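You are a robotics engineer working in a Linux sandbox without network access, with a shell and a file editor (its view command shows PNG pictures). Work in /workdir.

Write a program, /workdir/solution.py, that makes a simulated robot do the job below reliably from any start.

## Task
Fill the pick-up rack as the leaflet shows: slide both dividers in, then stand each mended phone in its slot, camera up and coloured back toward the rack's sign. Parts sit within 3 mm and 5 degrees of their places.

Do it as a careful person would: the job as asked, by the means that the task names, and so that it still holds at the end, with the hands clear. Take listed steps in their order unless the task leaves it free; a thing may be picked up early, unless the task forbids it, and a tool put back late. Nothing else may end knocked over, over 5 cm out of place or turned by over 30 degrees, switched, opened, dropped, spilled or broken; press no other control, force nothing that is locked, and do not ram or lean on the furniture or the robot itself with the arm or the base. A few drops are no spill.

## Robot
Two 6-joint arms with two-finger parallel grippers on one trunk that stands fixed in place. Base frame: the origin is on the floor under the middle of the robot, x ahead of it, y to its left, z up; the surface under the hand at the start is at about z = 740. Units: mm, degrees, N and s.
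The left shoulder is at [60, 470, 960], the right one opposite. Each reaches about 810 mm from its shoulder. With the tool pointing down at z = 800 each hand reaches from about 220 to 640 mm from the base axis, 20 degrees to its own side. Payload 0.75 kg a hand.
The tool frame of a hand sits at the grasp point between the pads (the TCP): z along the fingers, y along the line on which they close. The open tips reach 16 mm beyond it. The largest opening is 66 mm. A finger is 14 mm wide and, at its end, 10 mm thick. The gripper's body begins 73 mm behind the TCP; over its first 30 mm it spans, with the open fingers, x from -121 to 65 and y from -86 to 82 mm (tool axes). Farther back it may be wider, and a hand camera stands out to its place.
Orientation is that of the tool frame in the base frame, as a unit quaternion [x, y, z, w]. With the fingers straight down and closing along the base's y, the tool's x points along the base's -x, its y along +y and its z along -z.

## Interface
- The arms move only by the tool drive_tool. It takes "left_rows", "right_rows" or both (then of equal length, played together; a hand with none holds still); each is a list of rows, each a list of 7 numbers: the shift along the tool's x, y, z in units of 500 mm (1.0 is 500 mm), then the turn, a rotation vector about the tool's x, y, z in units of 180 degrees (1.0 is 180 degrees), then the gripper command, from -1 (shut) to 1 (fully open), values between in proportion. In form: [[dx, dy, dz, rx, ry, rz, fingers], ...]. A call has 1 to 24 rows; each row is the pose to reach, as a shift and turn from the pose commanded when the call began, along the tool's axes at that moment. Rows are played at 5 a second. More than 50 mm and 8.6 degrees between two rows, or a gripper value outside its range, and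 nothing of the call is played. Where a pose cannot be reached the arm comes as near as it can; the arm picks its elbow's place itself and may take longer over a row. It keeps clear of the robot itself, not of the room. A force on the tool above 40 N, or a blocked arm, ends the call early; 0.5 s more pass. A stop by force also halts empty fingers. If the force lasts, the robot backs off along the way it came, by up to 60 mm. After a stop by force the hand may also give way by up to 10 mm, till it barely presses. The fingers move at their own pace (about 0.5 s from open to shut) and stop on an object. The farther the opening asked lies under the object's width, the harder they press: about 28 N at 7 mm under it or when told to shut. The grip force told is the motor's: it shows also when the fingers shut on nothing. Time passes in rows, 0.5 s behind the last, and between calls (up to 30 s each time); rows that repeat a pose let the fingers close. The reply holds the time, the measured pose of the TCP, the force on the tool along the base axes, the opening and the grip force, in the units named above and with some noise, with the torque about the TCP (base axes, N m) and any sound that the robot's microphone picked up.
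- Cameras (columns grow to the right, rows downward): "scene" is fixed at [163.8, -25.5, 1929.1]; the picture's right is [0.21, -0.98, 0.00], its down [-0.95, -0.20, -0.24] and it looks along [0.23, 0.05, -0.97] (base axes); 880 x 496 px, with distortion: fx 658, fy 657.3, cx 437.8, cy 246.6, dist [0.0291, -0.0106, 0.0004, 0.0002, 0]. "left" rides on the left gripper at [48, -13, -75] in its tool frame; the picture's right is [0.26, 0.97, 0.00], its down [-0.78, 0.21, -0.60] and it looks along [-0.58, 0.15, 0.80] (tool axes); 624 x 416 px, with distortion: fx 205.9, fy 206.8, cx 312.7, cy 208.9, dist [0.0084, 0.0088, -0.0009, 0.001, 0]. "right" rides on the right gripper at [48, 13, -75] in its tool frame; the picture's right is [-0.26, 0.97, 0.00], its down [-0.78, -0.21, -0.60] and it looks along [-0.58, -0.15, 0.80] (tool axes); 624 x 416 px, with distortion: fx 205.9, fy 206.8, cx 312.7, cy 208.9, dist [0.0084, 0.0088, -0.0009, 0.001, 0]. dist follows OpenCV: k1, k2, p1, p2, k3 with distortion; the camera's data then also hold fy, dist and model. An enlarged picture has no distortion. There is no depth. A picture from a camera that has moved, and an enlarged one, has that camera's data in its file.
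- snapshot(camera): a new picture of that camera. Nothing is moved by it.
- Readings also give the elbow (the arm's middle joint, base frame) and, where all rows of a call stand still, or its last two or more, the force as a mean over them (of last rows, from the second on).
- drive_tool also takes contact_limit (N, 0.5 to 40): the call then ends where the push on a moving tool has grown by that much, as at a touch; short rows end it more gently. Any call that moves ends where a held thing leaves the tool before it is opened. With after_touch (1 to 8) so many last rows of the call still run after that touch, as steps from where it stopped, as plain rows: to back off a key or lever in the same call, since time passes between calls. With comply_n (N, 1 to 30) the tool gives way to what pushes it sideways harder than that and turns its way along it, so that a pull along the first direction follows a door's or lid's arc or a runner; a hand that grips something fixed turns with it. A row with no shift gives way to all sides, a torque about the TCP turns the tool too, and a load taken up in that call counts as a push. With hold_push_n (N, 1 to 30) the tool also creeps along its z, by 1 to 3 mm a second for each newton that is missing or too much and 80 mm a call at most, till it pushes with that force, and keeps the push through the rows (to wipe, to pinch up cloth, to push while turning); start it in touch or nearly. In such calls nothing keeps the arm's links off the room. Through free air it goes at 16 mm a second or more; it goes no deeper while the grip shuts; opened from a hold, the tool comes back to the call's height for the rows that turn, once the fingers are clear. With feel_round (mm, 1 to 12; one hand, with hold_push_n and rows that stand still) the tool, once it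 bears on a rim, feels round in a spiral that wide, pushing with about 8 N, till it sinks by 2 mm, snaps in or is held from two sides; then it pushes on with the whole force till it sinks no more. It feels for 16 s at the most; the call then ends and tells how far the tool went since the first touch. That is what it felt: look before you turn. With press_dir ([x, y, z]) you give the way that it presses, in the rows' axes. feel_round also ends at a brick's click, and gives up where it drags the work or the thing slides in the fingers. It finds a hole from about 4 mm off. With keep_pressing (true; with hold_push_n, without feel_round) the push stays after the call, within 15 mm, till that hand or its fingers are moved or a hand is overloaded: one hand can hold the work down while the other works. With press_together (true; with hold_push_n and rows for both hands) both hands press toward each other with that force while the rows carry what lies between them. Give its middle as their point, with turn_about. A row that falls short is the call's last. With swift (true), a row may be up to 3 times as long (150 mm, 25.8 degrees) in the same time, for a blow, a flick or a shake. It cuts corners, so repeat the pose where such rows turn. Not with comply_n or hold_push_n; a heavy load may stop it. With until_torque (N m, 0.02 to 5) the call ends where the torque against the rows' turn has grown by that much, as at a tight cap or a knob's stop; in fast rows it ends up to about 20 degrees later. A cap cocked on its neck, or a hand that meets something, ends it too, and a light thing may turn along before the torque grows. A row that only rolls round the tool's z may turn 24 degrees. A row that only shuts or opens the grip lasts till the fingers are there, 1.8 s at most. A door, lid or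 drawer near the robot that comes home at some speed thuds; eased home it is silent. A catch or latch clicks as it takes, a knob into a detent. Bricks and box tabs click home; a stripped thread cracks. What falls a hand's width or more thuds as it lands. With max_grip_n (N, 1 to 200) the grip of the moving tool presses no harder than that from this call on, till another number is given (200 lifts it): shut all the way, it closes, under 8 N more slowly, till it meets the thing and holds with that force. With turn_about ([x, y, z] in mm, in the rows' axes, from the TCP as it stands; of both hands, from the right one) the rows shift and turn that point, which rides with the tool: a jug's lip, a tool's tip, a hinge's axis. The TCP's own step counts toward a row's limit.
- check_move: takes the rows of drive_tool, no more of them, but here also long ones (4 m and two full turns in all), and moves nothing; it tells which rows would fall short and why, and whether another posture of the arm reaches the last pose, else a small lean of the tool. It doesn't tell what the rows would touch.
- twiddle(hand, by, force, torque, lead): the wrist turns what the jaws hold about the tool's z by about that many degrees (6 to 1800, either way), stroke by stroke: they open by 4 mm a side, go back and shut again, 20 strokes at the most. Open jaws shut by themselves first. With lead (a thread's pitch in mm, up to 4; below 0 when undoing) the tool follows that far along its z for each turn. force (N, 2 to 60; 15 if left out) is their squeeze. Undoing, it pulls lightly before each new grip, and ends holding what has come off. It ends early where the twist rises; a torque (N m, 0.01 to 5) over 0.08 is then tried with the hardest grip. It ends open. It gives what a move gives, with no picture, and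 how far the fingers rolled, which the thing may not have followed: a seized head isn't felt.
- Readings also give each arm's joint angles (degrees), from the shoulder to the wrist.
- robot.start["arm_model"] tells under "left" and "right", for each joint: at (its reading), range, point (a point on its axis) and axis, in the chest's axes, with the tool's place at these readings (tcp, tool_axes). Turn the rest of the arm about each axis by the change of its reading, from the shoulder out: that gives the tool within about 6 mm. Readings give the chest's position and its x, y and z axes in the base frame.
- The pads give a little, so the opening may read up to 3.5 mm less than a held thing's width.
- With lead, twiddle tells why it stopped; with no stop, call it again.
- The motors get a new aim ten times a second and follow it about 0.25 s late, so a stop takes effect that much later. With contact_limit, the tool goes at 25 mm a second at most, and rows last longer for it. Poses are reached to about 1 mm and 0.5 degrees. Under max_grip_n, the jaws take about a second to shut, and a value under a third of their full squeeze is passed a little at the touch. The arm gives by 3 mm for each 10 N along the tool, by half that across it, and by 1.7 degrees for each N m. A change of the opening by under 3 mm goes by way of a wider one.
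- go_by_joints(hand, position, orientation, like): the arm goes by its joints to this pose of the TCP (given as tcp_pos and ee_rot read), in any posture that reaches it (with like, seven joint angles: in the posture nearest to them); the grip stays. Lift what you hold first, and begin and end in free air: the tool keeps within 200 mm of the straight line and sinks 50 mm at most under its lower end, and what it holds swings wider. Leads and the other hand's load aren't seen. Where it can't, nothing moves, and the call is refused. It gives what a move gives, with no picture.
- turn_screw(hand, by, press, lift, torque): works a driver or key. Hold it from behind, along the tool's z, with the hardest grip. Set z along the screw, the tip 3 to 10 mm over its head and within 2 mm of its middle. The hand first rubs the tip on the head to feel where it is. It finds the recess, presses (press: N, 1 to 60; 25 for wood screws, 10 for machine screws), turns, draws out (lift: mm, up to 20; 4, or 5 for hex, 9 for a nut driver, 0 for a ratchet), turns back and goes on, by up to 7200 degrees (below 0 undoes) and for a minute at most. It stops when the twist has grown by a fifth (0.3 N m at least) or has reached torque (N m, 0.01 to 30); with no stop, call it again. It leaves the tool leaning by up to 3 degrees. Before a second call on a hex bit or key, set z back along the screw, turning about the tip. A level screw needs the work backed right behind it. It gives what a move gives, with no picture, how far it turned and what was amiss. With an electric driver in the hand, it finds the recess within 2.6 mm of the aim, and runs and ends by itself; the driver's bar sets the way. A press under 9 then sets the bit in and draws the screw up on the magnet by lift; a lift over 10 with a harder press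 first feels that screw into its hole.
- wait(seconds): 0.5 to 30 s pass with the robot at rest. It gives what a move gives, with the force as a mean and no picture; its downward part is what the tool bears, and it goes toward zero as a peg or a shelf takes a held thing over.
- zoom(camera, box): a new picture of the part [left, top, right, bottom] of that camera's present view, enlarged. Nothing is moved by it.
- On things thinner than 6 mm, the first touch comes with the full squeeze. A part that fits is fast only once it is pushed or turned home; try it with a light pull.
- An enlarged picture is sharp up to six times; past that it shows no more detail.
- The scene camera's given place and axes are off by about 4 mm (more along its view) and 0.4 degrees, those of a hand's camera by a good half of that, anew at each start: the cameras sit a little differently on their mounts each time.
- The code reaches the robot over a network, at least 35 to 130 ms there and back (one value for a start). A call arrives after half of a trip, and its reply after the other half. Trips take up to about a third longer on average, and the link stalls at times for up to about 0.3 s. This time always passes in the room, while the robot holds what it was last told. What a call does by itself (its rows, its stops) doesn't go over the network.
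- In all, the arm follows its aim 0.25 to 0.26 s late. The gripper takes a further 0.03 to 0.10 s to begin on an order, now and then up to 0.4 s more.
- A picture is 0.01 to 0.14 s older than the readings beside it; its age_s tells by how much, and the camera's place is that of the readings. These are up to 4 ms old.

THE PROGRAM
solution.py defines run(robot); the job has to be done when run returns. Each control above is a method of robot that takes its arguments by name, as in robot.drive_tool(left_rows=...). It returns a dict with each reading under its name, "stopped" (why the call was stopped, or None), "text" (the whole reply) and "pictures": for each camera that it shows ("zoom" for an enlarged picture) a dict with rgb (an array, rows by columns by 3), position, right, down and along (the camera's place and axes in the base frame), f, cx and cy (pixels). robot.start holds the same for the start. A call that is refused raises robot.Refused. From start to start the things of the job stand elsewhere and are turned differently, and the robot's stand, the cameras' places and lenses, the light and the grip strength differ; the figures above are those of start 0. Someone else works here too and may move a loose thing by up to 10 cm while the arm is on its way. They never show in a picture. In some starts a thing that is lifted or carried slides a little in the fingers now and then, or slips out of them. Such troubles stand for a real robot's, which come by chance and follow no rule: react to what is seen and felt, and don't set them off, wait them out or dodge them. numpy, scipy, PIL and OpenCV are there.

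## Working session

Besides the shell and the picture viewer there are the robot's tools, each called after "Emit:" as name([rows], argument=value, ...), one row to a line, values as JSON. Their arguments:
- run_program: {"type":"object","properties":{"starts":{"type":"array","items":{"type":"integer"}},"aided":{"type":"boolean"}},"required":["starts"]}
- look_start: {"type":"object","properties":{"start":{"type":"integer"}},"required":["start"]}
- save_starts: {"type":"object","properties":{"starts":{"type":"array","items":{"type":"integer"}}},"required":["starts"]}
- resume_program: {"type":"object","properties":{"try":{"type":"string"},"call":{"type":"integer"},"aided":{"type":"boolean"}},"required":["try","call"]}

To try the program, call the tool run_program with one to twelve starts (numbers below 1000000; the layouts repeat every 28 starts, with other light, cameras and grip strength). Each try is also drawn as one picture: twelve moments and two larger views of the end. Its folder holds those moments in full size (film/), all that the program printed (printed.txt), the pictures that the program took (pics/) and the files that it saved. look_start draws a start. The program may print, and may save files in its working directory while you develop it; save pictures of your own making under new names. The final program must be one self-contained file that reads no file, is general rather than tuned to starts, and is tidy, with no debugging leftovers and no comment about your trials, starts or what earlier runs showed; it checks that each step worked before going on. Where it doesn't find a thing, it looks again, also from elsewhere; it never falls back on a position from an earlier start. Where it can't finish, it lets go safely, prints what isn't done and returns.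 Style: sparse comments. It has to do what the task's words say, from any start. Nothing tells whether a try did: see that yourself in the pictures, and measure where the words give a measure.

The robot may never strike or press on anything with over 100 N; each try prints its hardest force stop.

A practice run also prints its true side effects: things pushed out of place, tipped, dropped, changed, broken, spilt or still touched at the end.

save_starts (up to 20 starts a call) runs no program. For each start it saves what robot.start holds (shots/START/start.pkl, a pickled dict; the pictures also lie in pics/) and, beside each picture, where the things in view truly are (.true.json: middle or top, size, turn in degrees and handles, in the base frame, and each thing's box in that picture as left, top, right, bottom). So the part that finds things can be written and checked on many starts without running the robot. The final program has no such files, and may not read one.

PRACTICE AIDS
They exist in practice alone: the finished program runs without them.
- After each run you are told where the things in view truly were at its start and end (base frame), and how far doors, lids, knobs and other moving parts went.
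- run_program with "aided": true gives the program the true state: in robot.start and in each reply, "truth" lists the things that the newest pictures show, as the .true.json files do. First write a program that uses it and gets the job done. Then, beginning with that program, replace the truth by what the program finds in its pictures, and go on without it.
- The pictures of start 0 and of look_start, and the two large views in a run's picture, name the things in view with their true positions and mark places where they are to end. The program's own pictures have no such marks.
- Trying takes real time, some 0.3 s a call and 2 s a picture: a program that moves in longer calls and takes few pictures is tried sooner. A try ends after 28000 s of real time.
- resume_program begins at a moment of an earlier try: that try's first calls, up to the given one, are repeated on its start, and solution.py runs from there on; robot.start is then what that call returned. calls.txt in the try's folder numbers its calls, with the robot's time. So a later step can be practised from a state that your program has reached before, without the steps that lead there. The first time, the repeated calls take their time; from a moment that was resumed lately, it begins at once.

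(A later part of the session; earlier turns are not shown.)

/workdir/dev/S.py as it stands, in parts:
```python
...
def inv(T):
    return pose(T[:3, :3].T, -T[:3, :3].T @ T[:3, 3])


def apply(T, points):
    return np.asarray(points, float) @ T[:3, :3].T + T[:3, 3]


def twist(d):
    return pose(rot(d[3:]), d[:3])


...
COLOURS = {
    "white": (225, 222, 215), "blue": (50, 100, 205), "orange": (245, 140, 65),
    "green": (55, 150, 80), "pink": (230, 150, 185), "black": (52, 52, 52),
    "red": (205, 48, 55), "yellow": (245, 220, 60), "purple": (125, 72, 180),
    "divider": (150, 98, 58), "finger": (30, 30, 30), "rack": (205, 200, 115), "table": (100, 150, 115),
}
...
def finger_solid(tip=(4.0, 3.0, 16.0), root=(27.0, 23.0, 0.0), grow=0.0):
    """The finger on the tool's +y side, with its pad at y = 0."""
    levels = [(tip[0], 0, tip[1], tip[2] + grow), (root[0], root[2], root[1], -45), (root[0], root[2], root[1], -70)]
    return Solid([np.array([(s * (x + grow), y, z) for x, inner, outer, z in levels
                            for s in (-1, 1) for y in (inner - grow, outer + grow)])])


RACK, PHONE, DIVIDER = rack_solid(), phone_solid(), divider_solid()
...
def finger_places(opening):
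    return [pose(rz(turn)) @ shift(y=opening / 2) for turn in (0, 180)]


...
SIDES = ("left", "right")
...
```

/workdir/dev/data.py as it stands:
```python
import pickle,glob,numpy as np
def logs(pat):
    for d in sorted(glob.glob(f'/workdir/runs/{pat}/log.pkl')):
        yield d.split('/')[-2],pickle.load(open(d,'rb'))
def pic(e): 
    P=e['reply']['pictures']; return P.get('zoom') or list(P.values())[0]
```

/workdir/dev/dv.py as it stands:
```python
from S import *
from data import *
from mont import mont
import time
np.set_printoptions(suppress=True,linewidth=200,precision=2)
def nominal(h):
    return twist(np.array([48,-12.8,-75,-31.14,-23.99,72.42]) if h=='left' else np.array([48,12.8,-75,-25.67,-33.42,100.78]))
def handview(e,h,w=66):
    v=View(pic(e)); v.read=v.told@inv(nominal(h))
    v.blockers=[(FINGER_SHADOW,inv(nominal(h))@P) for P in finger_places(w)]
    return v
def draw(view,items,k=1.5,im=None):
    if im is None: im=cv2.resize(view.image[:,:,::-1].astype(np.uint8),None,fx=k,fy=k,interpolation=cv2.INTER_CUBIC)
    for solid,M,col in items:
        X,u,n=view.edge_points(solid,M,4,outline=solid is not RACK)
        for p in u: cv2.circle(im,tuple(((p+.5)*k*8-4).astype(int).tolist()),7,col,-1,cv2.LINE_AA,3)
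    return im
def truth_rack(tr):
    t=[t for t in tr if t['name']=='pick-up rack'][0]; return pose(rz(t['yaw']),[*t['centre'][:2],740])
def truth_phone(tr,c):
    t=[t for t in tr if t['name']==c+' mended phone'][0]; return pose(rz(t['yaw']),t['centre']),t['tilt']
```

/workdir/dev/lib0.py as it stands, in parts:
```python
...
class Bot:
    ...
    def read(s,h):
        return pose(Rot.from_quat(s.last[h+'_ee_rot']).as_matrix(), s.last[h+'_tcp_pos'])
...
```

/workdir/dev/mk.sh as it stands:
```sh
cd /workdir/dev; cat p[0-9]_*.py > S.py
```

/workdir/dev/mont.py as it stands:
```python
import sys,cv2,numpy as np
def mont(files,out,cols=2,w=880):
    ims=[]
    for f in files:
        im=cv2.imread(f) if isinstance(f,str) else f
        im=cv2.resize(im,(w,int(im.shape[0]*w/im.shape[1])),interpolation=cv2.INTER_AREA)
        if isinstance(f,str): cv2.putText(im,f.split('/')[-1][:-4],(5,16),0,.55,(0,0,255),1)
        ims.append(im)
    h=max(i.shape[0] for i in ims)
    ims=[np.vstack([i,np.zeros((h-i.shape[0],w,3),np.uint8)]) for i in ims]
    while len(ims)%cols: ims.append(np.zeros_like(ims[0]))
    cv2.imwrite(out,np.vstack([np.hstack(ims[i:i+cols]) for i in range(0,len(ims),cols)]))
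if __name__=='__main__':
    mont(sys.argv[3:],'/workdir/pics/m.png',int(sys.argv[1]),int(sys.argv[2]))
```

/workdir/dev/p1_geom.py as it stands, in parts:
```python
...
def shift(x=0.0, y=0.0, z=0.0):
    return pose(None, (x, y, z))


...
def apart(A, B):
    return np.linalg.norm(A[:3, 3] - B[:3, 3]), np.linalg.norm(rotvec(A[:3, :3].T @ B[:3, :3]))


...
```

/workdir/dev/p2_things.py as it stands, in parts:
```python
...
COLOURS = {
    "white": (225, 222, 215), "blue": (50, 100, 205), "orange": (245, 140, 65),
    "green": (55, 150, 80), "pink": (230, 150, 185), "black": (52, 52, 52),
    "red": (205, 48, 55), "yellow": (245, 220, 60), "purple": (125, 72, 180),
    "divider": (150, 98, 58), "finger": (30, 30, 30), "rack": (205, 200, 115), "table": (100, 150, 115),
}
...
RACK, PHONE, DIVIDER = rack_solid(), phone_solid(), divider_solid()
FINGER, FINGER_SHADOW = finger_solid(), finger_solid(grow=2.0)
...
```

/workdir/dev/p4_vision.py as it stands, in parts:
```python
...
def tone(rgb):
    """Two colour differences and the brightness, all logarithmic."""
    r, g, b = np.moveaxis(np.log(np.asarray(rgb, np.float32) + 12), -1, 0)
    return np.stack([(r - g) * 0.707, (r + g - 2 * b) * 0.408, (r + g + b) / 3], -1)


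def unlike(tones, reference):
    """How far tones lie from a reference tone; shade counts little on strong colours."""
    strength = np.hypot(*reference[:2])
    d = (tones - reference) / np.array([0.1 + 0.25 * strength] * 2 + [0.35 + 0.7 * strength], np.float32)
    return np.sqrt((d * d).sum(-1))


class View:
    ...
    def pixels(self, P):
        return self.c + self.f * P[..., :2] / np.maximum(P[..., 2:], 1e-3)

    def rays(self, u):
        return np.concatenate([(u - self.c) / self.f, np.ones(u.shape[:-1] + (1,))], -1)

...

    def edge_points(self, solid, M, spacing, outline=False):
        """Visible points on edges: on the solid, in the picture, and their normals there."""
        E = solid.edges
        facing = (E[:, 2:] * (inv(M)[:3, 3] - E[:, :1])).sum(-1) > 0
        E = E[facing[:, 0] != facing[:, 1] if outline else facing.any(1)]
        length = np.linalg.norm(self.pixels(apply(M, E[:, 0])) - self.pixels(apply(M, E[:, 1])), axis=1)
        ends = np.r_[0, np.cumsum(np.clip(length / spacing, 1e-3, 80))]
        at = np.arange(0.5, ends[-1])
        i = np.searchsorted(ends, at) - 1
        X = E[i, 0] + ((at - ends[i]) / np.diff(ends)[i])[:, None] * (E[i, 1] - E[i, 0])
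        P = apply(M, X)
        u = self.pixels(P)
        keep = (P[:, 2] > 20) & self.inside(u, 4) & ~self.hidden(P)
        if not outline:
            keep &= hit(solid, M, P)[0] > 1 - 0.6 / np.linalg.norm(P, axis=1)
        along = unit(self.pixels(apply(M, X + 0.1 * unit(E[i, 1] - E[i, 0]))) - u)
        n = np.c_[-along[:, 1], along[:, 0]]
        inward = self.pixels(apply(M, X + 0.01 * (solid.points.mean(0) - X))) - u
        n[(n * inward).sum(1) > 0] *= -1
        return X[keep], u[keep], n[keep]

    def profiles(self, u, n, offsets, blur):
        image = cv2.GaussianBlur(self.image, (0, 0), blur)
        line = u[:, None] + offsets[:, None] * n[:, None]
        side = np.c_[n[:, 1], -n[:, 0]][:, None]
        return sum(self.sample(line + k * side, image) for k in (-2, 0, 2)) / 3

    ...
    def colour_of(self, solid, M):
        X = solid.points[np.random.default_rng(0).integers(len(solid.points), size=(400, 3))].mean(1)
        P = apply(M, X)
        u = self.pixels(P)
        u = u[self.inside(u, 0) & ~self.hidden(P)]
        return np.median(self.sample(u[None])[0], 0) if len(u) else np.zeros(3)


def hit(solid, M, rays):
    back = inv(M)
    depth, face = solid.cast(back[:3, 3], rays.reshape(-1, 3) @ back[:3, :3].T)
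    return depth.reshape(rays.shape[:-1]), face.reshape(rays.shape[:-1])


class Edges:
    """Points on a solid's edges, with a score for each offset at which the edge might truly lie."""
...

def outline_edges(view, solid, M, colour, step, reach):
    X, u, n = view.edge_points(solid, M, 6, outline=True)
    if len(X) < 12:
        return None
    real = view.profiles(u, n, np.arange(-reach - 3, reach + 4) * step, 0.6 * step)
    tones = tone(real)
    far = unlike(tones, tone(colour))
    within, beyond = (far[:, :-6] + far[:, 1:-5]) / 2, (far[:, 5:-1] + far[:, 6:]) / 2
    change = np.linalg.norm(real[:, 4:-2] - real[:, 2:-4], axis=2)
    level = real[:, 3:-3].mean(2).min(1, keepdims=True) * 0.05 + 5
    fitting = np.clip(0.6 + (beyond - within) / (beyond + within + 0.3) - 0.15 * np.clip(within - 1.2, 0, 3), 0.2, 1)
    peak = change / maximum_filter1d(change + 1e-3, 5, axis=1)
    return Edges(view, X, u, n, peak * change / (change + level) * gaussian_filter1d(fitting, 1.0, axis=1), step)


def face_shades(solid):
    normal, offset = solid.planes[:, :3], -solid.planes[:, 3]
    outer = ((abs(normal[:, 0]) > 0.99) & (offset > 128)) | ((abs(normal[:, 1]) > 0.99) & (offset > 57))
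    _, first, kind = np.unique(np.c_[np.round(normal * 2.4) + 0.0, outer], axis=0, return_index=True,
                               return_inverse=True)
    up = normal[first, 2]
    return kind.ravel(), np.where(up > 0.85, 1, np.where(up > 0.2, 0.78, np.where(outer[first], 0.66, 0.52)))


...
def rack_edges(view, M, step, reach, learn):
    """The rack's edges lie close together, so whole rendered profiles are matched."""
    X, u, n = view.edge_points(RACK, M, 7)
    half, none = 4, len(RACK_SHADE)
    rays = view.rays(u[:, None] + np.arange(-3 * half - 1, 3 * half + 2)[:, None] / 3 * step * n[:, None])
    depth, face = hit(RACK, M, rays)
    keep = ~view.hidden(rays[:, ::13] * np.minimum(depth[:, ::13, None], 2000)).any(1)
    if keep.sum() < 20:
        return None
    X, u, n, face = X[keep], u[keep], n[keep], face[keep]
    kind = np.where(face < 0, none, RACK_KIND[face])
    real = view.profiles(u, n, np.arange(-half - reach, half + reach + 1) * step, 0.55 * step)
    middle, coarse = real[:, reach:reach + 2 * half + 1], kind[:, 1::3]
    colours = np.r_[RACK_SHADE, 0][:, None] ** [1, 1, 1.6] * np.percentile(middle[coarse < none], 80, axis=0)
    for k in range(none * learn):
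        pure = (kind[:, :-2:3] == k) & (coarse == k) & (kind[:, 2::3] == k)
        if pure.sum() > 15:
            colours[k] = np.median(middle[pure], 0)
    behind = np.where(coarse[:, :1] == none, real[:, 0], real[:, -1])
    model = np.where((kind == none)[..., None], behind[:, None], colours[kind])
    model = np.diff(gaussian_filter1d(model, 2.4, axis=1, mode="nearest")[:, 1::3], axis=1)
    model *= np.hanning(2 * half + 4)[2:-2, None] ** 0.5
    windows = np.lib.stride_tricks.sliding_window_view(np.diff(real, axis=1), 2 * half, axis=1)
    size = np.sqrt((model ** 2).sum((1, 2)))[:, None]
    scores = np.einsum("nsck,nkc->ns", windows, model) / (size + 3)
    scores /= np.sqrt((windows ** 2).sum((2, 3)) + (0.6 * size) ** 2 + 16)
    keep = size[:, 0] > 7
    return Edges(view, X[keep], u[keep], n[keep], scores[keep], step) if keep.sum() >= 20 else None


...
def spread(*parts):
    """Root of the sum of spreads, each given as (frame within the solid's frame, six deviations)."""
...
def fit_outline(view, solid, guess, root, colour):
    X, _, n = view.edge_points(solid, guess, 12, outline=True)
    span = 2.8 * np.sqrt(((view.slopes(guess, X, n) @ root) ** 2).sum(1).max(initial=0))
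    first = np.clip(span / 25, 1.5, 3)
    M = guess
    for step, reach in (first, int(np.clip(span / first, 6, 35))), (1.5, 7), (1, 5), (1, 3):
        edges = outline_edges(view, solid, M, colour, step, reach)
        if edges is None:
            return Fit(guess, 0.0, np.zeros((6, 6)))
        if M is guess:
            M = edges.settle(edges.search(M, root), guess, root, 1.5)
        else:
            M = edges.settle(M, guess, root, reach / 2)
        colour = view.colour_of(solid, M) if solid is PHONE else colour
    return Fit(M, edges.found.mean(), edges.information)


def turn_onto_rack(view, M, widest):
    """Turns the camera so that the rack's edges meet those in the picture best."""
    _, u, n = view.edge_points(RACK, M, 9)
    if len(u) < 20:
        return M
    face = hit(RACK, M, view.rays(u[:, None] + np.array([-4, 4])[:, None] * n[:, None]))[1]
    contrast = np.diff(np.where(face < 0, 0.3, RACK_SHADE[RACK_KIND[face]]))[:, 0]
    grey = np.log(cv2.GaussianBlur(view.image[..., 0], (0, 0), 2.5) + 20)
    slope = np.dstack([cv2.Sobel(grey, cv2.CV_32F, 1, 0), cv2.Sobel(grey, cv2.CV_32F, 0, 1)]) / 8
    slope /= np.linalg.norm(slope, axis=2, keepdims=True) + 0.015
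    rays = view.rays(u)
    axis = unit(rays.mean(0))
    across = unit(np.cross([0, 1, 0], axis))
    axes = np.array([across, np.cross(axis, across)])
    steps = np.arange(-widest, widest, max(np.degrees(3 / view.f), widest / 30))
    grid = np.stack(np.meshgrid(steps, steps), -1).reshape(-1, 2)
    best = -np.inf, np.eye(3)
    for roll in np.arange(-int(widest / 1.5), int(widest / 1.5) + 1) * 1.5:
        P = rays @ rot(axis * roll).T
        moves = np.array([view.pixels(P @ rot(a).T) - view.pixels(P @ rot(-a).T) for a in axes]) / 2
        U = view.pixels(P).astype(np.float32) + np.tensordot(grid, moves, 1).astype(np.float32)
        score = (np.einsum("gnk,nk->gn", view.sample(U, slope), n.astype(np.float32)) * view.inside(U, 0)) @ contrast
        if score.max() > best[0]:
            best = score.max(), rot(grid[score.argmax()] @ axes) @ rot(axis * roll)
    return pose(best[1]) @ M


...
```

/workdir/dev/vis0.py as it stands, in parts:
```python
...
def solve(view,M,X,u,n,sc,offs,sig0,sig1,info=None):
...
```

View /workdir/pics/a.png

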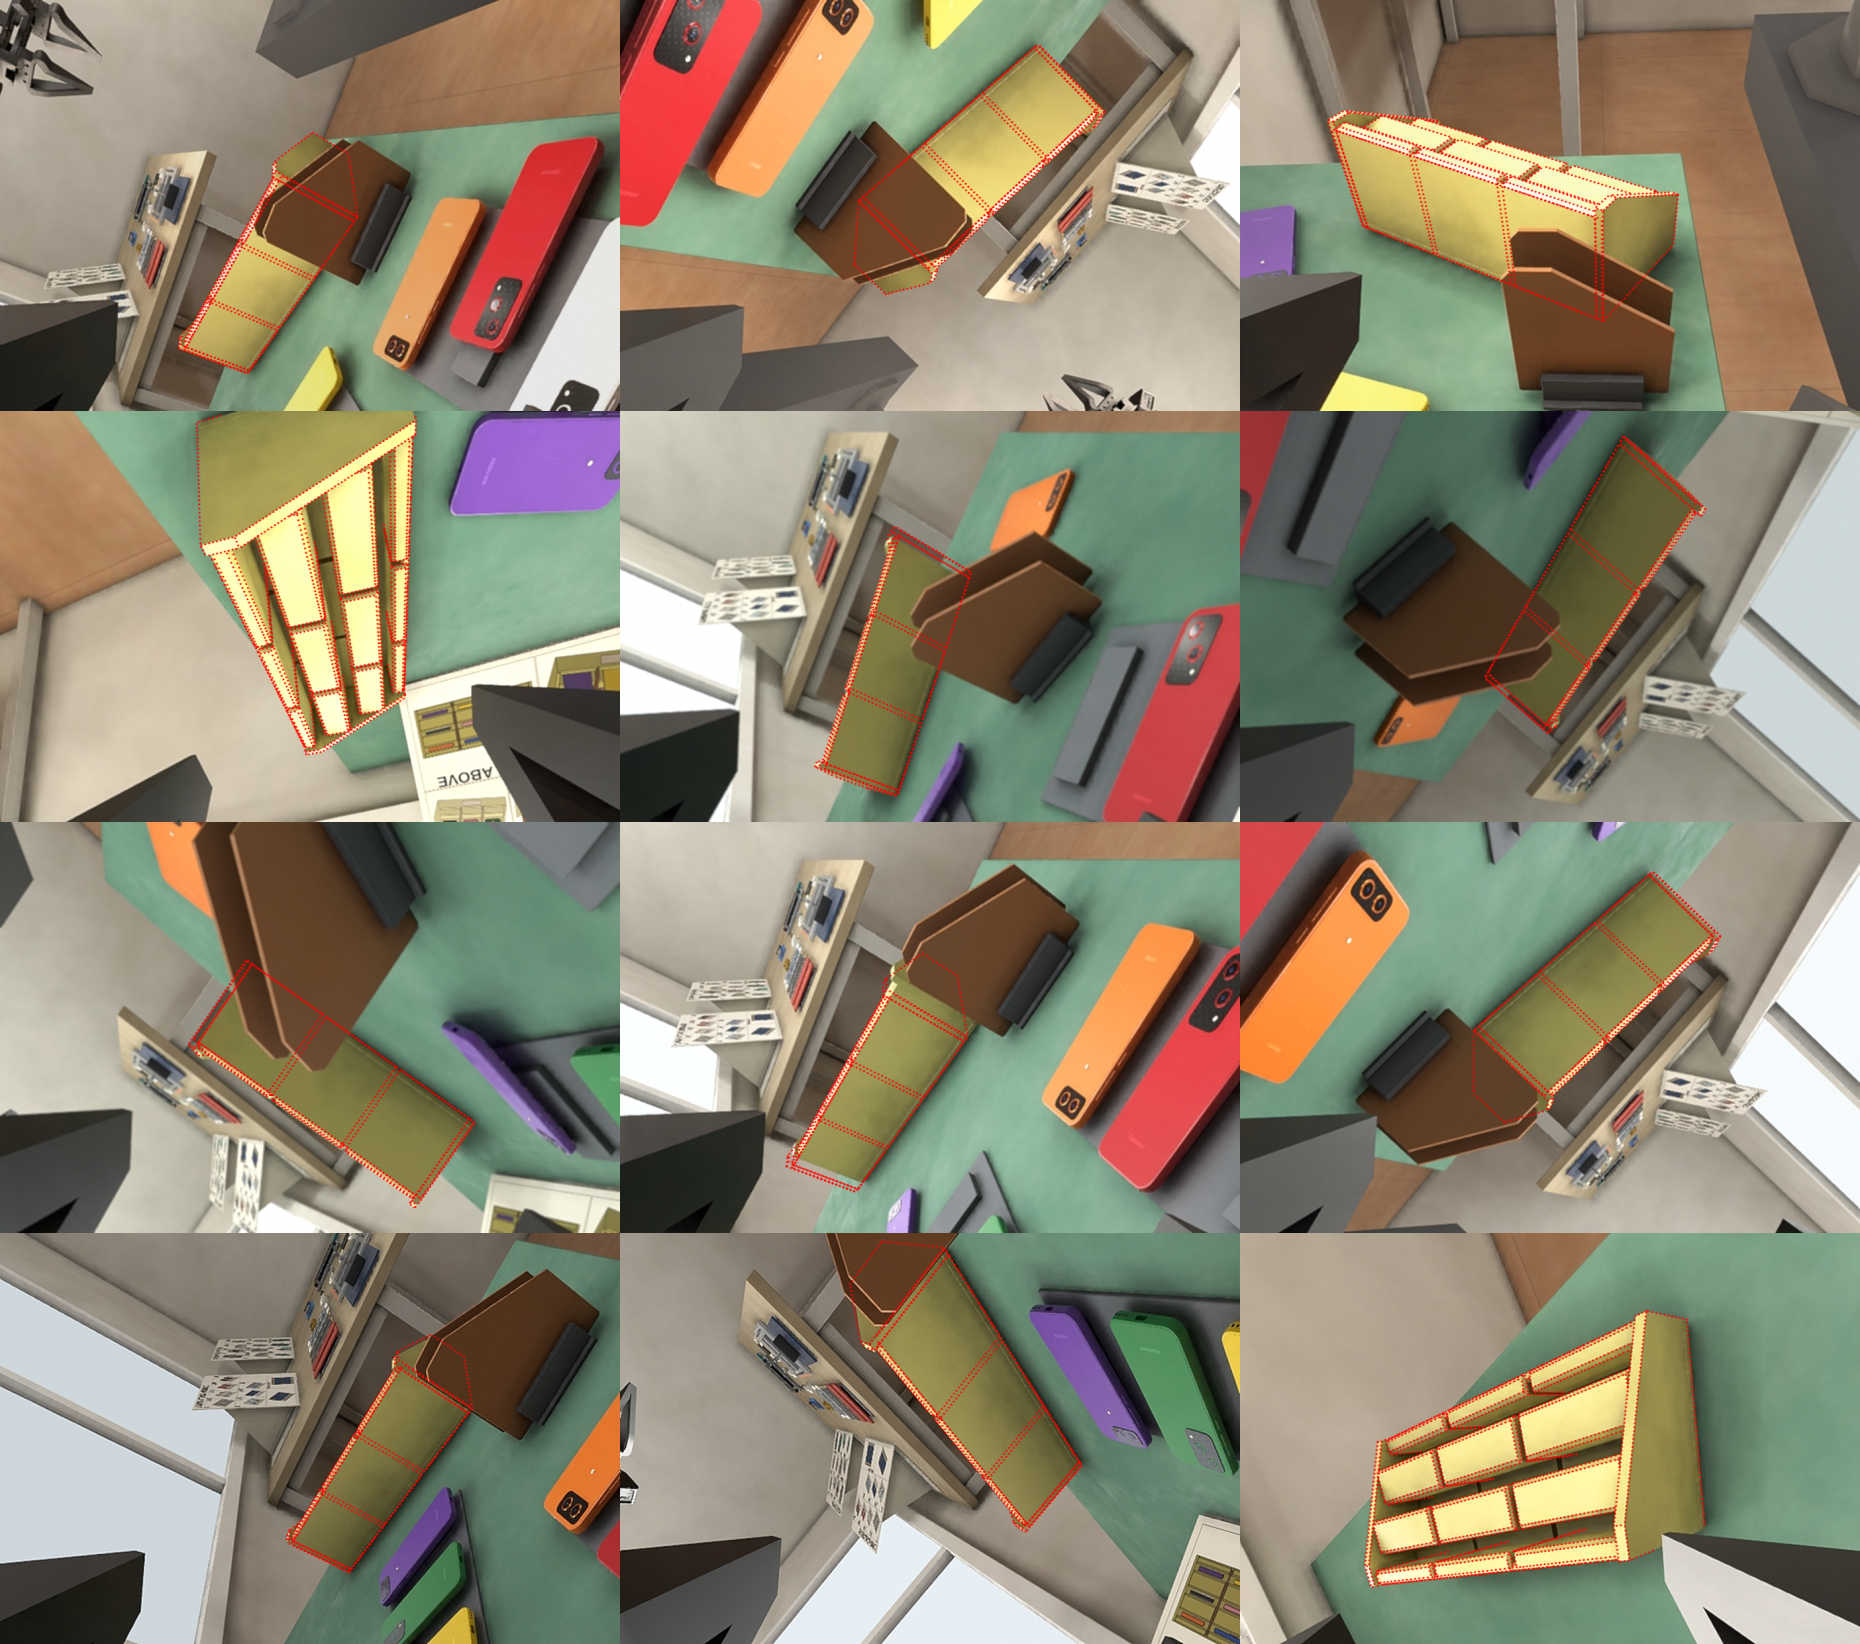

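```bash
cd /workdir/dev; cat > t3.py <<'E'
from dv import *
out=[]; ims=[]; cols={}
for n,l in logs('00[56]*'):
    tr=l[0]['reply']['truth']; s=''
    for e in l:
        if e['tag'].startswith('phone'):
            _,h,c=e['tag'].split(); P,tilt=truth_phone(tr,c)
            v=handview(e,h); G=inv(v.T)@P; t=time.time()
            wrist=inv(P)@v.read@shift(z=-170)
            f=fit_outline(v,PHONE,G,spread((wrist,[4]*3+[3]*3),(np.eye(4),[1,1,2,1+tilt*.7,1+tilt*.7,1])),COLOURS[c])
            s+=' %s%s %.2f(%.1f %.0f %.0f)'%(h[0],c[:3],f.quality,time.time()-t,*apart(G,f.M))
            out.append((n,h,v.read,f,P,tilt,c)); cols.setdefault(c,[]).append(v.colour_of(PHONE,f.M))
            ims.append((f.quality,draw(v,[(PHONE,G,(255,0,0)),(PHONE,f.M,(0,0,255))])))
    print(n,s)
pickle.dump(out,open('ph5.pkl','wb'))
ims.sort(key=lambda a:a[0]); mont([i for q,i in ims[:9]],'/workdir/pics/a.png',3,620)
for c,a in cols.items(): print(c,np.median(a,0),tone(a).mean(0),tone(a).std(0))
E
python t3.py
```

```text
005_start0  lwhi 0.94(0.1 6 3) lblu 0.91(0.1 7 2) lgre 0.79(0.1 5 2) lpin 0.94(0.1 9 11) lbla 0.84(0.1 7 7) lred 0.90(0.1 6 3) lyel 0.92(0.1 4 2)
005_start2  lwhi 0.94(0.1 5 2) lblu 0.89(0.1 3 2) lgre 0.78(0.1 7 11) lpin 0.94(0.1 5 11) lbla 0.83(0.1 2 12) lred 0.89(0.1 5 2) ryel 0.94(0.1 5 3)
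005_start3  lwhi 0.94(0.1 6 5) lblu 0.92(0.1 7 4) lora 0.93(0.1 7 5) lgre 0.59(0.1 6 11) lpin 0.94(0.1 6 8) lbla 0.83(0.1 8 5) lred 0.93(0.1 6 5) lyel 0.94(0.1 6 4)
005_start4  lwhi 0.94(0.1 12 4) lblu 0.88(0.1 6 4) lpin 0.94(0.1 13 5) lbla 0.78(0.1 7 10) lred 0.92(0.1 13 4) lyel 0.86(0.1 5 4) rora 0.94(0.1 4 3) rgre 0.72(0.1 5 3) rpur 0.88(0.1 4 21)
006_start10  lwhi 0.94(0.1 5 7) lblu 0.91(0.1 3 3) lora 0.93(0.1 6 3) lgre 0.83(0.1 7 2) lpin 0.94(0.1 4 20) lbla 0.76(0.1 2 3) lred 0.92(0.1 6 2) lyel 0.91(0.1 4 2)
006_start11  lwhi 0.94(0.1 12 5) lblu 0.89(0.1 15 4) lora 0.93(0.1 12 5) lpin 0.94(0.1 9 5) lbla 0.66(0.1 15 7) lred 0.93(0.1 12 4) rgre 0.88(0.1 7 2) ryel 0.64(0.1 9 2)
006_start13  lwhi 0.94(0.1 12 5) lblu 0.92(0.1 9 4) lpin 0.94(0.1 9 7) lbla 0.81(0.1 10 8) lred 0.92(0.1 14 4) lyel 0.81(0.1 11 5)
006_start5  lwhi 0.95(0.1 8 3) lblu 0.92(0.1 8 2) lgre 0.83(0.1 10 2) lpin 0.93(0.1 8 3) lbla 0.80(0.1 10 4) lred 0.92(0.1 8 3) lyel 0.94(0.1 7 2) rpur 0.91(0.1 4 2)
006_start7  lwhi 0.94(0.1 10 3) lblu 0.88(0.1 8 6) lgre 0.73(0.1 12 2) lpin 0.93(0.1 10 11) lbla 0.80(0.1 11 3) lred 0.92(0.1 11 3) lyel 0.93(0.1 9 2)
006_start8  lwhi 0.94(0.1 5 6) lblu 0.91(0.1 4 6) lgre 0.78(0.1 10 5) lpin 0.93(0.1 4 18) lbla 0.87(0.1 4 14) lyel 0.94(0.1 5 5) rred 0.93(0.1 9 3)
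white [227.37 222.11 210.17] [0.01 0.05 5.45] [0.01 0.02 0.05]
blue [ 72.34 108.36 195.99] [-0.25 -0.58  4.86] [0.05 0.08 0.12]
green [ 89.83 157.64 105.8 ] [-0.34  0.12  4.84] [0.07 0.04 0.18]
pink [215.66 149.47 168.61] [0.24 0.05 5.25] [0.02 0.03 0.11]
black [60.21 57.76 55.44] [0.01 0.02 4.18] [0.02 0.03 0.15]
red [202.38  55.75  61.31] [0.81 0.42 4.62] [0.06 0.04 0.1 ]
yellow [250.86 231.96  89.77] [0.05 0.72 5.22] [0.03 0.19 0.12]
orange [254.4  154.29  77.97] [0.34 0.68 5.05] [0.04 0.1  0.09]
purple [ 99.12  65.25 135.67] [ 0.26 -0.38  4.67] [0.02 0.01 0.19]
```

View /workdir/pics/a.png

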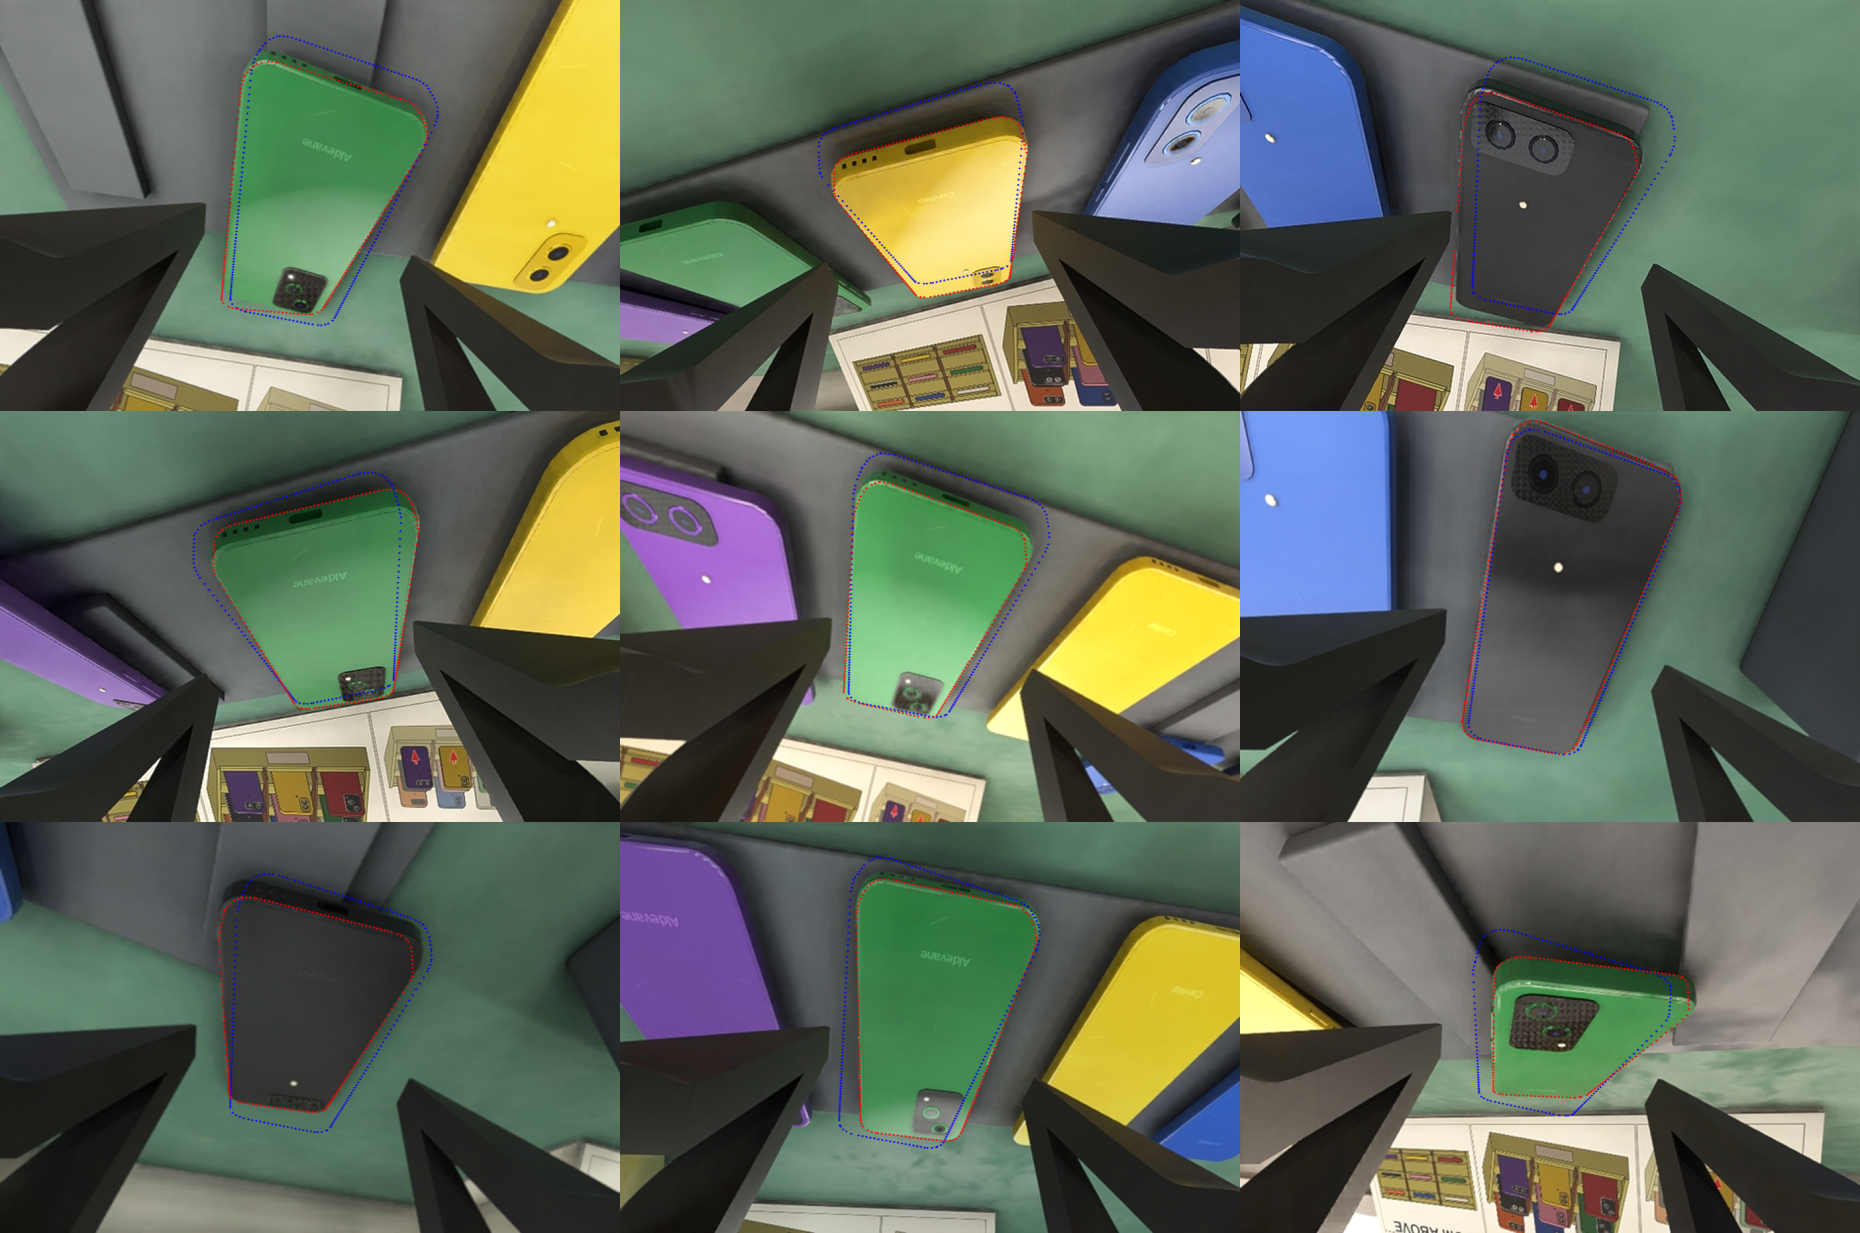

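```bash
cd /workdir/dev; python - <<'E'
s=open('p4_vision.py').read()
s=s.replace('''    def edge_points(self, solid, M, spacing, outline=False):
        """Visible points on edges: on the solid, in the picture, and their normals there."""
        E = solid.edges
        facing = (E[:, 2:] * (inv(M)[:3, 3] - E[:, :1])).sum(-1) > 0
        E = E[facing[:, 0] != facing[:, 1] if outline else facing.any(1)]
''','''    def edge_points(self, solid, M, spacing):
        """Visible points on edges: on the solid, in the picture, their normals there, and which are outline."""
        E = solid.edges
        facing = ((E[:, 2:] * (inv(M)[:3, 3] - E[:, :1])).sum(-1) > 0).sum(1)
        shown = (facing == 1) | ((facing == 2) & ((E[:, 2] * E[:, 3]).sum(1) < 0.8))
        E, rim = E[shown], facing[shown] == 1
''')
s=s.replace("        if not outline:\n            keep","        if len(solid.pieces) > 1:\n            keep")
s=s.replace("return X[keep], u[keep], n[keep]\n\n    def profiles","return X[keep], u[keep], n[keep], rim[i][keep]\n\n    def profiles")
a=s.index("def outline_edges"); b=s.index("def face_shades")
s=s[:a]+'''def outline_edges(view, solid, M, colour, step, reach):
    X, u, n, rim = view.edge_points(solid, M, 6)
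    if rim.sum() < 12:
        return None
    beside = view.rays(u[:, None] + np.array([-2.5, 2.5])[:, None] * step * n[:, None])
    keep = rim | ((hit(solid, M, beside)[1] >= 0).all(1) & (solid is not FINGER))
    X, u, n, rim = X[keep], u[keep], n[keep], rim[keep]
    real = view.profiles(u, n, np.arange(-reach - 3, reach + 4) * step, 0.6 * step)
    far = unlike(tone(real), tone(colour))
    within, beyond = (far[:, :-6] + far[:, 1:-5]) / 2, (far[:, 5:-1] + far[:, 6:]) / 2
    fitting = np.where(rim[:, None],
                       0.7 + 0.7 * (beyond - within) / (beyond + within + 0.3) - 0.15 * np.clip(within - 1.5, 0, 3),
                       0.9 - 0.25 * np.clip(np.maximum(within, beyond) - 1.5, 0, 3))
    change = np.linalg.norm(real[:, 4:-2] - real[:, 2:-4], axis=2)
    level = real[:, 3:-3].mean(2).min(1, keepdims=True) * 0.05 + 4
    peak = change / maximum_filter1d(change + 1e-3, 5, axis=1)
    scores = peak * change / (change + level) * gaussian_filter1d(fitting.clip(0.2, 1), 1.0, axis=1)
    return Edges(view, X, u, n, scores, step)


'''+s[b:]
s=s.replace("X, u, n = view.edge_points(RACK, M, 7)","X, u, n, _ = view.edge_points(RACK, M, 7)")
s=s.replace("X, _, n = view.edge_points(solid, guess, 12, outline=True)","X, _, n, _ = view.edge_points(solid, guess, 12)")
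s=s.replace("_, u, n = view.edge_points(RACK, M, 9)","_, u, n, _ = view.edge_points(RACK, M, 9)")
open('p4_vision.py','w').write(s)
s=open('p2_things.py').read()
a=s.index('    "white": (225'); b=s.index('    "divider"')
s=s[:a]+'''    "white": (227, 222, 210), "blue": (66, 108, 198), "orange": (250, 148, 72),
    "green": (72, 150, 90), "pink": (220, 150, 175), "black": (56, 55, 54),
    "red": (202, 55, 61), "yellow": (246, 224, 76), "purple": (118, 74, 168),
'''+s[b:]
open('p2_things.py','w').write(s)
E
sed -i 's/X,u,n=view.edge_points(solid,M,4,outline=solid is not RACK)/X,u,n,_=view.edge_points(solid,M,4)/' dv.py
sed -i 's/^for c,a in cols.*//; s/\[(PHONE,G,(255,0,0)),/[/; s/ims\[:9\]/ims[:6]/' t3.py; sh mk.sh; python t3.py
```

```text
005_start0  lwhi 0.94(0.1 6 3) lblu 0.91(0.1 7 2) lgre 0.84(0.1 4 2) lpin 0.94(0.1 9 11) lbla 0.77(0.1 8 6) lred 0.91(0.1 6 3) lyel 0.93(0.1 4 2)
005_start2  lwhi 0.94(0.1 5 2) lblu 0.90(0.1 3 2) lgre 0.79(0.1 7 12) lpin 0.94(0.1 5 11) lbla 0.75(0.1 3 11) lred 0.91(0.1 5 2) ryel 0.94(0.1 5 3)
005_start3  lwhi 0.94(0.1 6 5) lblu 0.92(0.1 7 4) lora 0.93(0.1 6 5) lgre 0.76(0.1 6 7) lpin 0.94(0.1 6 8) lbla 0.85(0.1 8 5) lred 0.93(0.1 6 5) lyel 0.94(0.1 6 4)
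005_start4  lwhi 0.94(0.1 12 4) lblu 0.86(0.1 6 4) lpin 0.94(0.1 13 5) lbla 0.62(0.1 6 7) lred 0.92(0.1 13 4) lyel 0.73(0.1 5 4) rora 0.94(0.1 4 3) rgre 0.75(0.1 5 3) rpur 0.75(0.1 4 18)
006_start10  lwhi 0.95(0.1 5 7) lblu 0.91(0.1 3 3) lora 0.93(0.1 6 3) lgre 0.71(0.1 7 1) lpin 0.88(0.1 4 19) lbla 0.81(0.1 2 3) lred 0.92(0.1 6 2) lyel 0.91(0.1 4 2)
006_start11  lwhi 0.94(0.1 12 5) lblu 0.83(0.1 15 4) lora 0.93(0.1 12 5) lpin 0.94(0.1 9 5) lbla 0.63(0.1 15 7) lred 0.93(0.1 12 4) rgre 0.89(0.1 7 2) ryel 0.70(0.1 9 2)
006_start13  lwhi 0.94(0.1 12 5) lblu 0.92(0.1 9 4) lpin 0.94(0.1 9 7) lbla 0.83(0.1 10 8) lred 0.92(0.1 14 4) lyel 0.85(0.1 9 5)
006_start5  lwhi 0.95(0.1 8 3) lblu 0.92(0.1 8 2) lgre 0.85(0.1 8 3) lpin 0.94(0.1 8 3) lbla 0.83(0.1 10 4) lred 0.93(0.1 8 3) lyel 0.94(0.1 7 2) rpur 0.92(0.1 4 2)
006_start7  lwhi 0.94(0.1 10 3) lblu 0.89(0.1 8 6) lgre 0.76(0.1 10 3) lpin 0.93(0.1 10 11) lbla 0.82(0.1 11 3) lred 0.93(0.1 11 3) lyel 0.93(0.1 9 2)
006_start8  lwhi 0.94(0.1 5 6) lblu 0.92(0.1 4 6) lgre 0.85(0.1 9 5) lpin 0.88(0.1 4 19) lbla 0.89(0.1 4 14) lyel 0.94(0.1 5 5) rred 0.93(0.1 9 3)
```

View /workdir/pics/a.png

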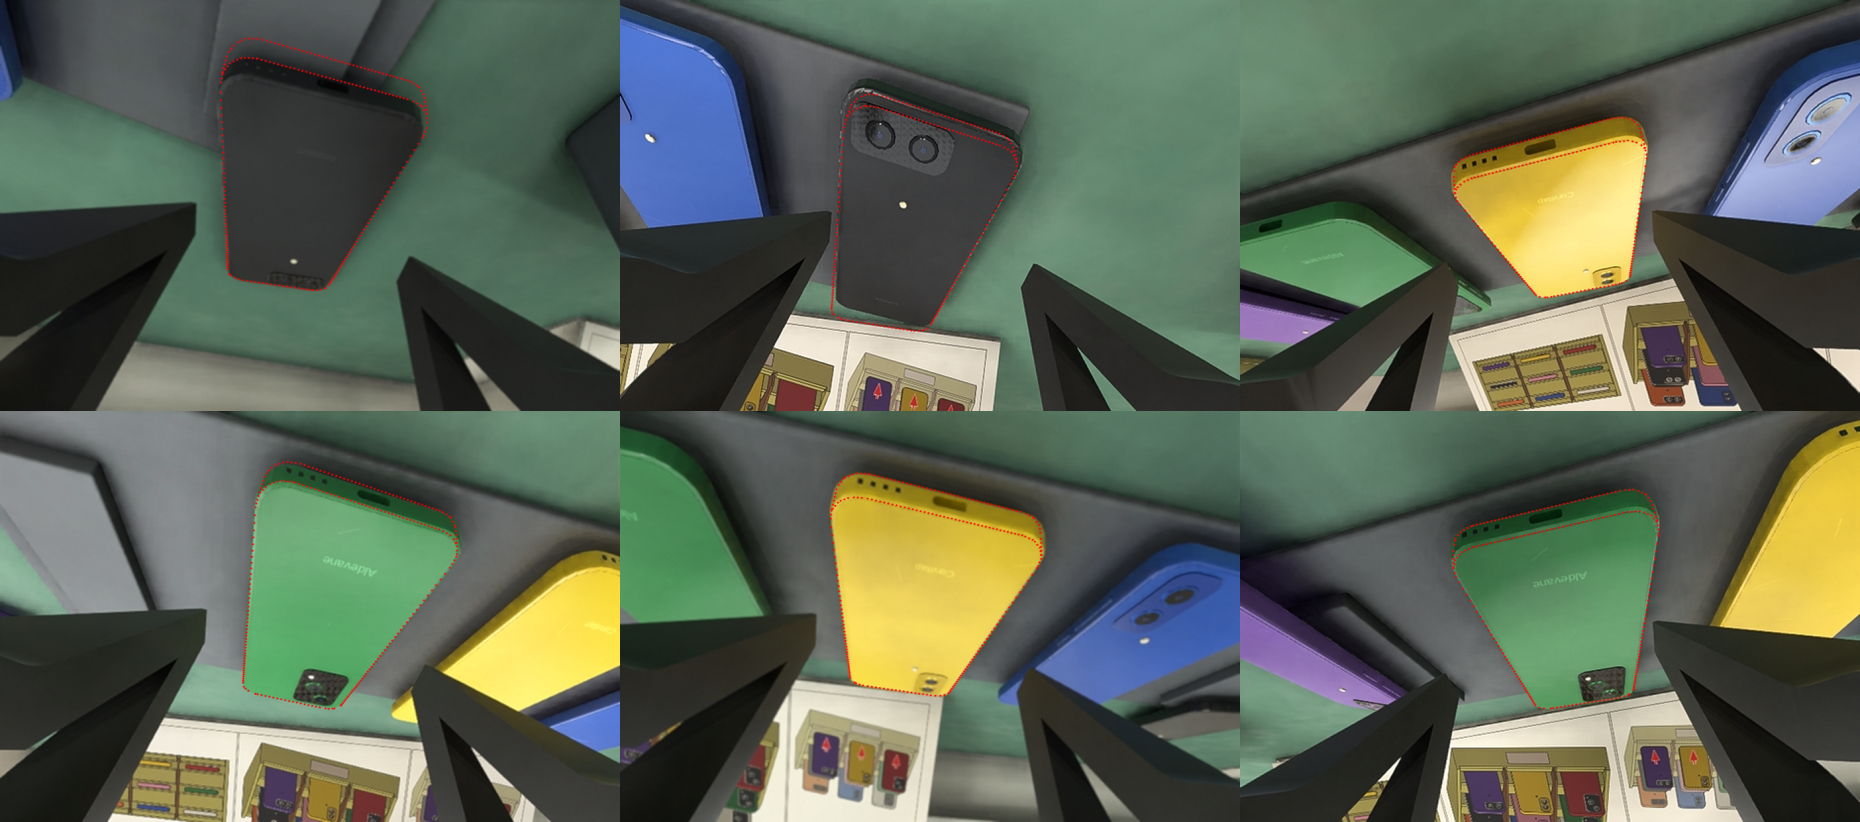

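```bash
cd /workdir/dev; python - <<'E'
s=open('p4_vision.py').read()
s=s.replace('''    return np.sqrt((d * d).sum(-1))
''','''    d[..., 2] = np.maximum(d[..., 2], -0.45 * d[..., 2])
    return np.sqrt((d * d).sum(-1))
''')
s=s.replace('''                       0.9 - 0.25 * np.clip(np.maximum(within, beyond) - 1.5, 0, 3))''','''                       0.95 - 0.25 * np.clip(np.maximum(within, beyond) - 1.5, 0, 3) - 0.35 * brighter)''')
s=s.replace('''    fitting = np.where(rim''','''    brighter = real[:, 4:-2].sum(2) > real[:, 2:-4].sum(2)
    fitting = np.where(rim''')
open('p4_vision.py','w').write(s)
E
sh mk.sh; python t3.py | grep -o "lbla [^)]*)" | tr '\n' ' '
cat > t4.py <<'E'
from dv import *
import S
# generic shape bundle: points measured as pixels along normals, solid parameters and per-view twists free
def measured(E):
    sc=E.scores; i=sc[:,1:-1].argmax(1)+1; r=np.arange(len(i)); a,b,c=sc[r,i-1],sc[r,i],sc[r,i+1]
    off=(i-E.reach+np.clip((a-c)/np.minimum(a-2*b+c,-1e-6),-1,1)/2)*E.step; ok=b>.45
    return (E.u+off[:,None]*E.n)[ok]
def dist(v,solid,M,U):
    eq=ConvexHull(v.pixels(apply(M,solid.points))).equations
    return (U@eq[:,:2].T+eq[:,2]).max(1)
def rimonly(v,solid,M,col,step,reach):
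    E=outline_edges(v,solid,M,col,step,reach); ok=abs(dist(v,solid,M,E.u))<.3
    return Edges(v,E.X[ok],E.u[ok],E.n[ok],E.scores[ok],E.step)
def bundle(items,make,x0,sig,rounds=((2,8),(1.3,5),(1,3)),filt=None):
    x=np.array(x0,float); d=[np.zeros(6) for _ in items]
    for step,reach in rounds:
        sol=make(x); U=[]
        for (v,M,Ps,col,s),t in zip(items,d):
            U.append([])
            for P in Ps:
                E=rimonly(v,sol,M@twist(t)@P,col,step,reach)
                if filt: k=filt(E.X); E=Edges(v,E.X[k],E.u[k],E.n[k],E.scores[k],E.step)
                U[-1].append(measured(E))
        for it in range(6):
            sols=[make(x)]+[make(x+.02*e) for e in np.eye(len(x))]
            H=np.diag(1/np.array(sig)**2); g=-H@(x-x0); back=[]; rs=[]
            for (v,M,Ps,col,s),t,u in zip(items,d,U):
                f=lambda so,t:np.concatenate([dist(v,so,M@twist(t)@P,w) for P,w in zip(Ps,u)])
                r=f(sols[0],t); A=np.array([(f(so,t)-r)/.02 for so in sols[1:]]).T; B=np.array([(f(sols[0],t+.02*e)-r)/.02 for e in np.eye(6)]).T
                w=1/(1+(r/step)**2)**2/4; L=np.diag(1/np.array(s)**2); rs+=list(r)
                Hb=np.linalg.inv(B.T@(B*w[:,None])+L); gb=-B.T@(w*r)-L@t; C=A.T@(B*w[:,None])
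                H=H+A.T@(A*w[:,None])-C@Hb@C.T; g=g-A.T@(w*r)-C@Hb@gb; back.append((Hb,gb,C))
            dx=np.linalg.solve(H,g); x=x+dx
            d=[t+Hb@(gb-C.T@dx) for t,(Hb,gb,C) in zip(d,back)]
        print(x,'mad',np.median(np.abs(rs)))
    return x,d
if __name__=='__main__':
    items=[]
    for n,l in logs('00[56]*'):
        for h in SIDES:
            es=[e for e in l if (e['tag'].startswith('phone '+h) and 'black' not in e['tag']) or (e['tag']=='divh' and h=='right')]
            for e in es[-2:]:
                v=handview(e,h); v.blockers=[]; items.append((v,inv(nominal(h)),finger_places(66.1),COLOURS['finger'],[2.5]*3+[.25]*3))
    def make(x): return finger_solid(x[:3],x[3:])
    x,d=bundle(items,make,[4,3,16,27,23,0],[3,3,.5,6,6,3],((3,8),(2,6),(1.3,5),(1,3)),lambda X:X[:,2]>-20)
    print(np.mean(d,0),np.std(d,0)); print(np.array(d)[:12])
    ims=[draw(v,[(make(x),M@twist(t)@P,(0,0,255)) for P in Ps],2.5)[300:,:] for (v,M,Ps,c,s),t in list(zip(items,d))[:4]]
    mont(ims,'/workdir/pics/a.png',2,940)
E
python t4.py
```

```text
lbla 0.84(0.1 7 6) lbla 0.78(0.1 3 11) lbla 0.86(0.1 8 5) lbla 0.68(0.1 5 9) lbla 0.81(0.1 2 3) lbla 0.62(0.1 15 7) lbla 0.86(0.1 11 8) lbla 0.84(0.1 10 4) lbla 0.82(0.1 11 3) lbla 0.89(0.1 4 14) [ 4.71  3.91 16.88 19.55 23.06  2.51] mad 0.40636359072050254
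[ 5.06  2.04 16.48 19.67 21.43  2.91] mad 0.15418489778618039
[ 5.13  1.94 16.35 19.42 22.13  2.99] mad 0.11943167702580126
[ 5.17  1.94 16.33 19.01 23.57  2.98] mad 0.11129074386151672
[ 3.26 -0.1   0.2   0.02  0.03 -0.01] [1.5  1.49 2.09 0.12 0.05 0.12]
[[ 1.9   1.55  3.01 -0.11  0.02  0.09]
 [ 1.82  1.51  3.26 -0.09  0.01  0.08]
 [ 4.75  1.15 -2.56  0.1  -0.01 -0.04]
 [ 4.74  1.15 -2.58  0.1   0.02 -0.02]
 [ 4.54 -1.76 -2.36 -0.09  0.    0.04]
 [ 4.63 -1.74 -2.64 -0.08  0.01  0.05]
 [ 4.97  0.34 -0.38  0.09  0.08 -0.06]
 [ 4.96  0.36 -0.34  0.05  0.07  0.  ]
 [ 2.77 -1.63  1.56 -0.04  0.01  0.04]
 [ 2.73 -1.6   1.67 -0.04  0.01  0.05]
 [ 4.67  2.95 -2.52  0.02  0.01 -0.06]
 [ 4.65  2.94 -2.52  0.03  0.01 -0.04]]
```

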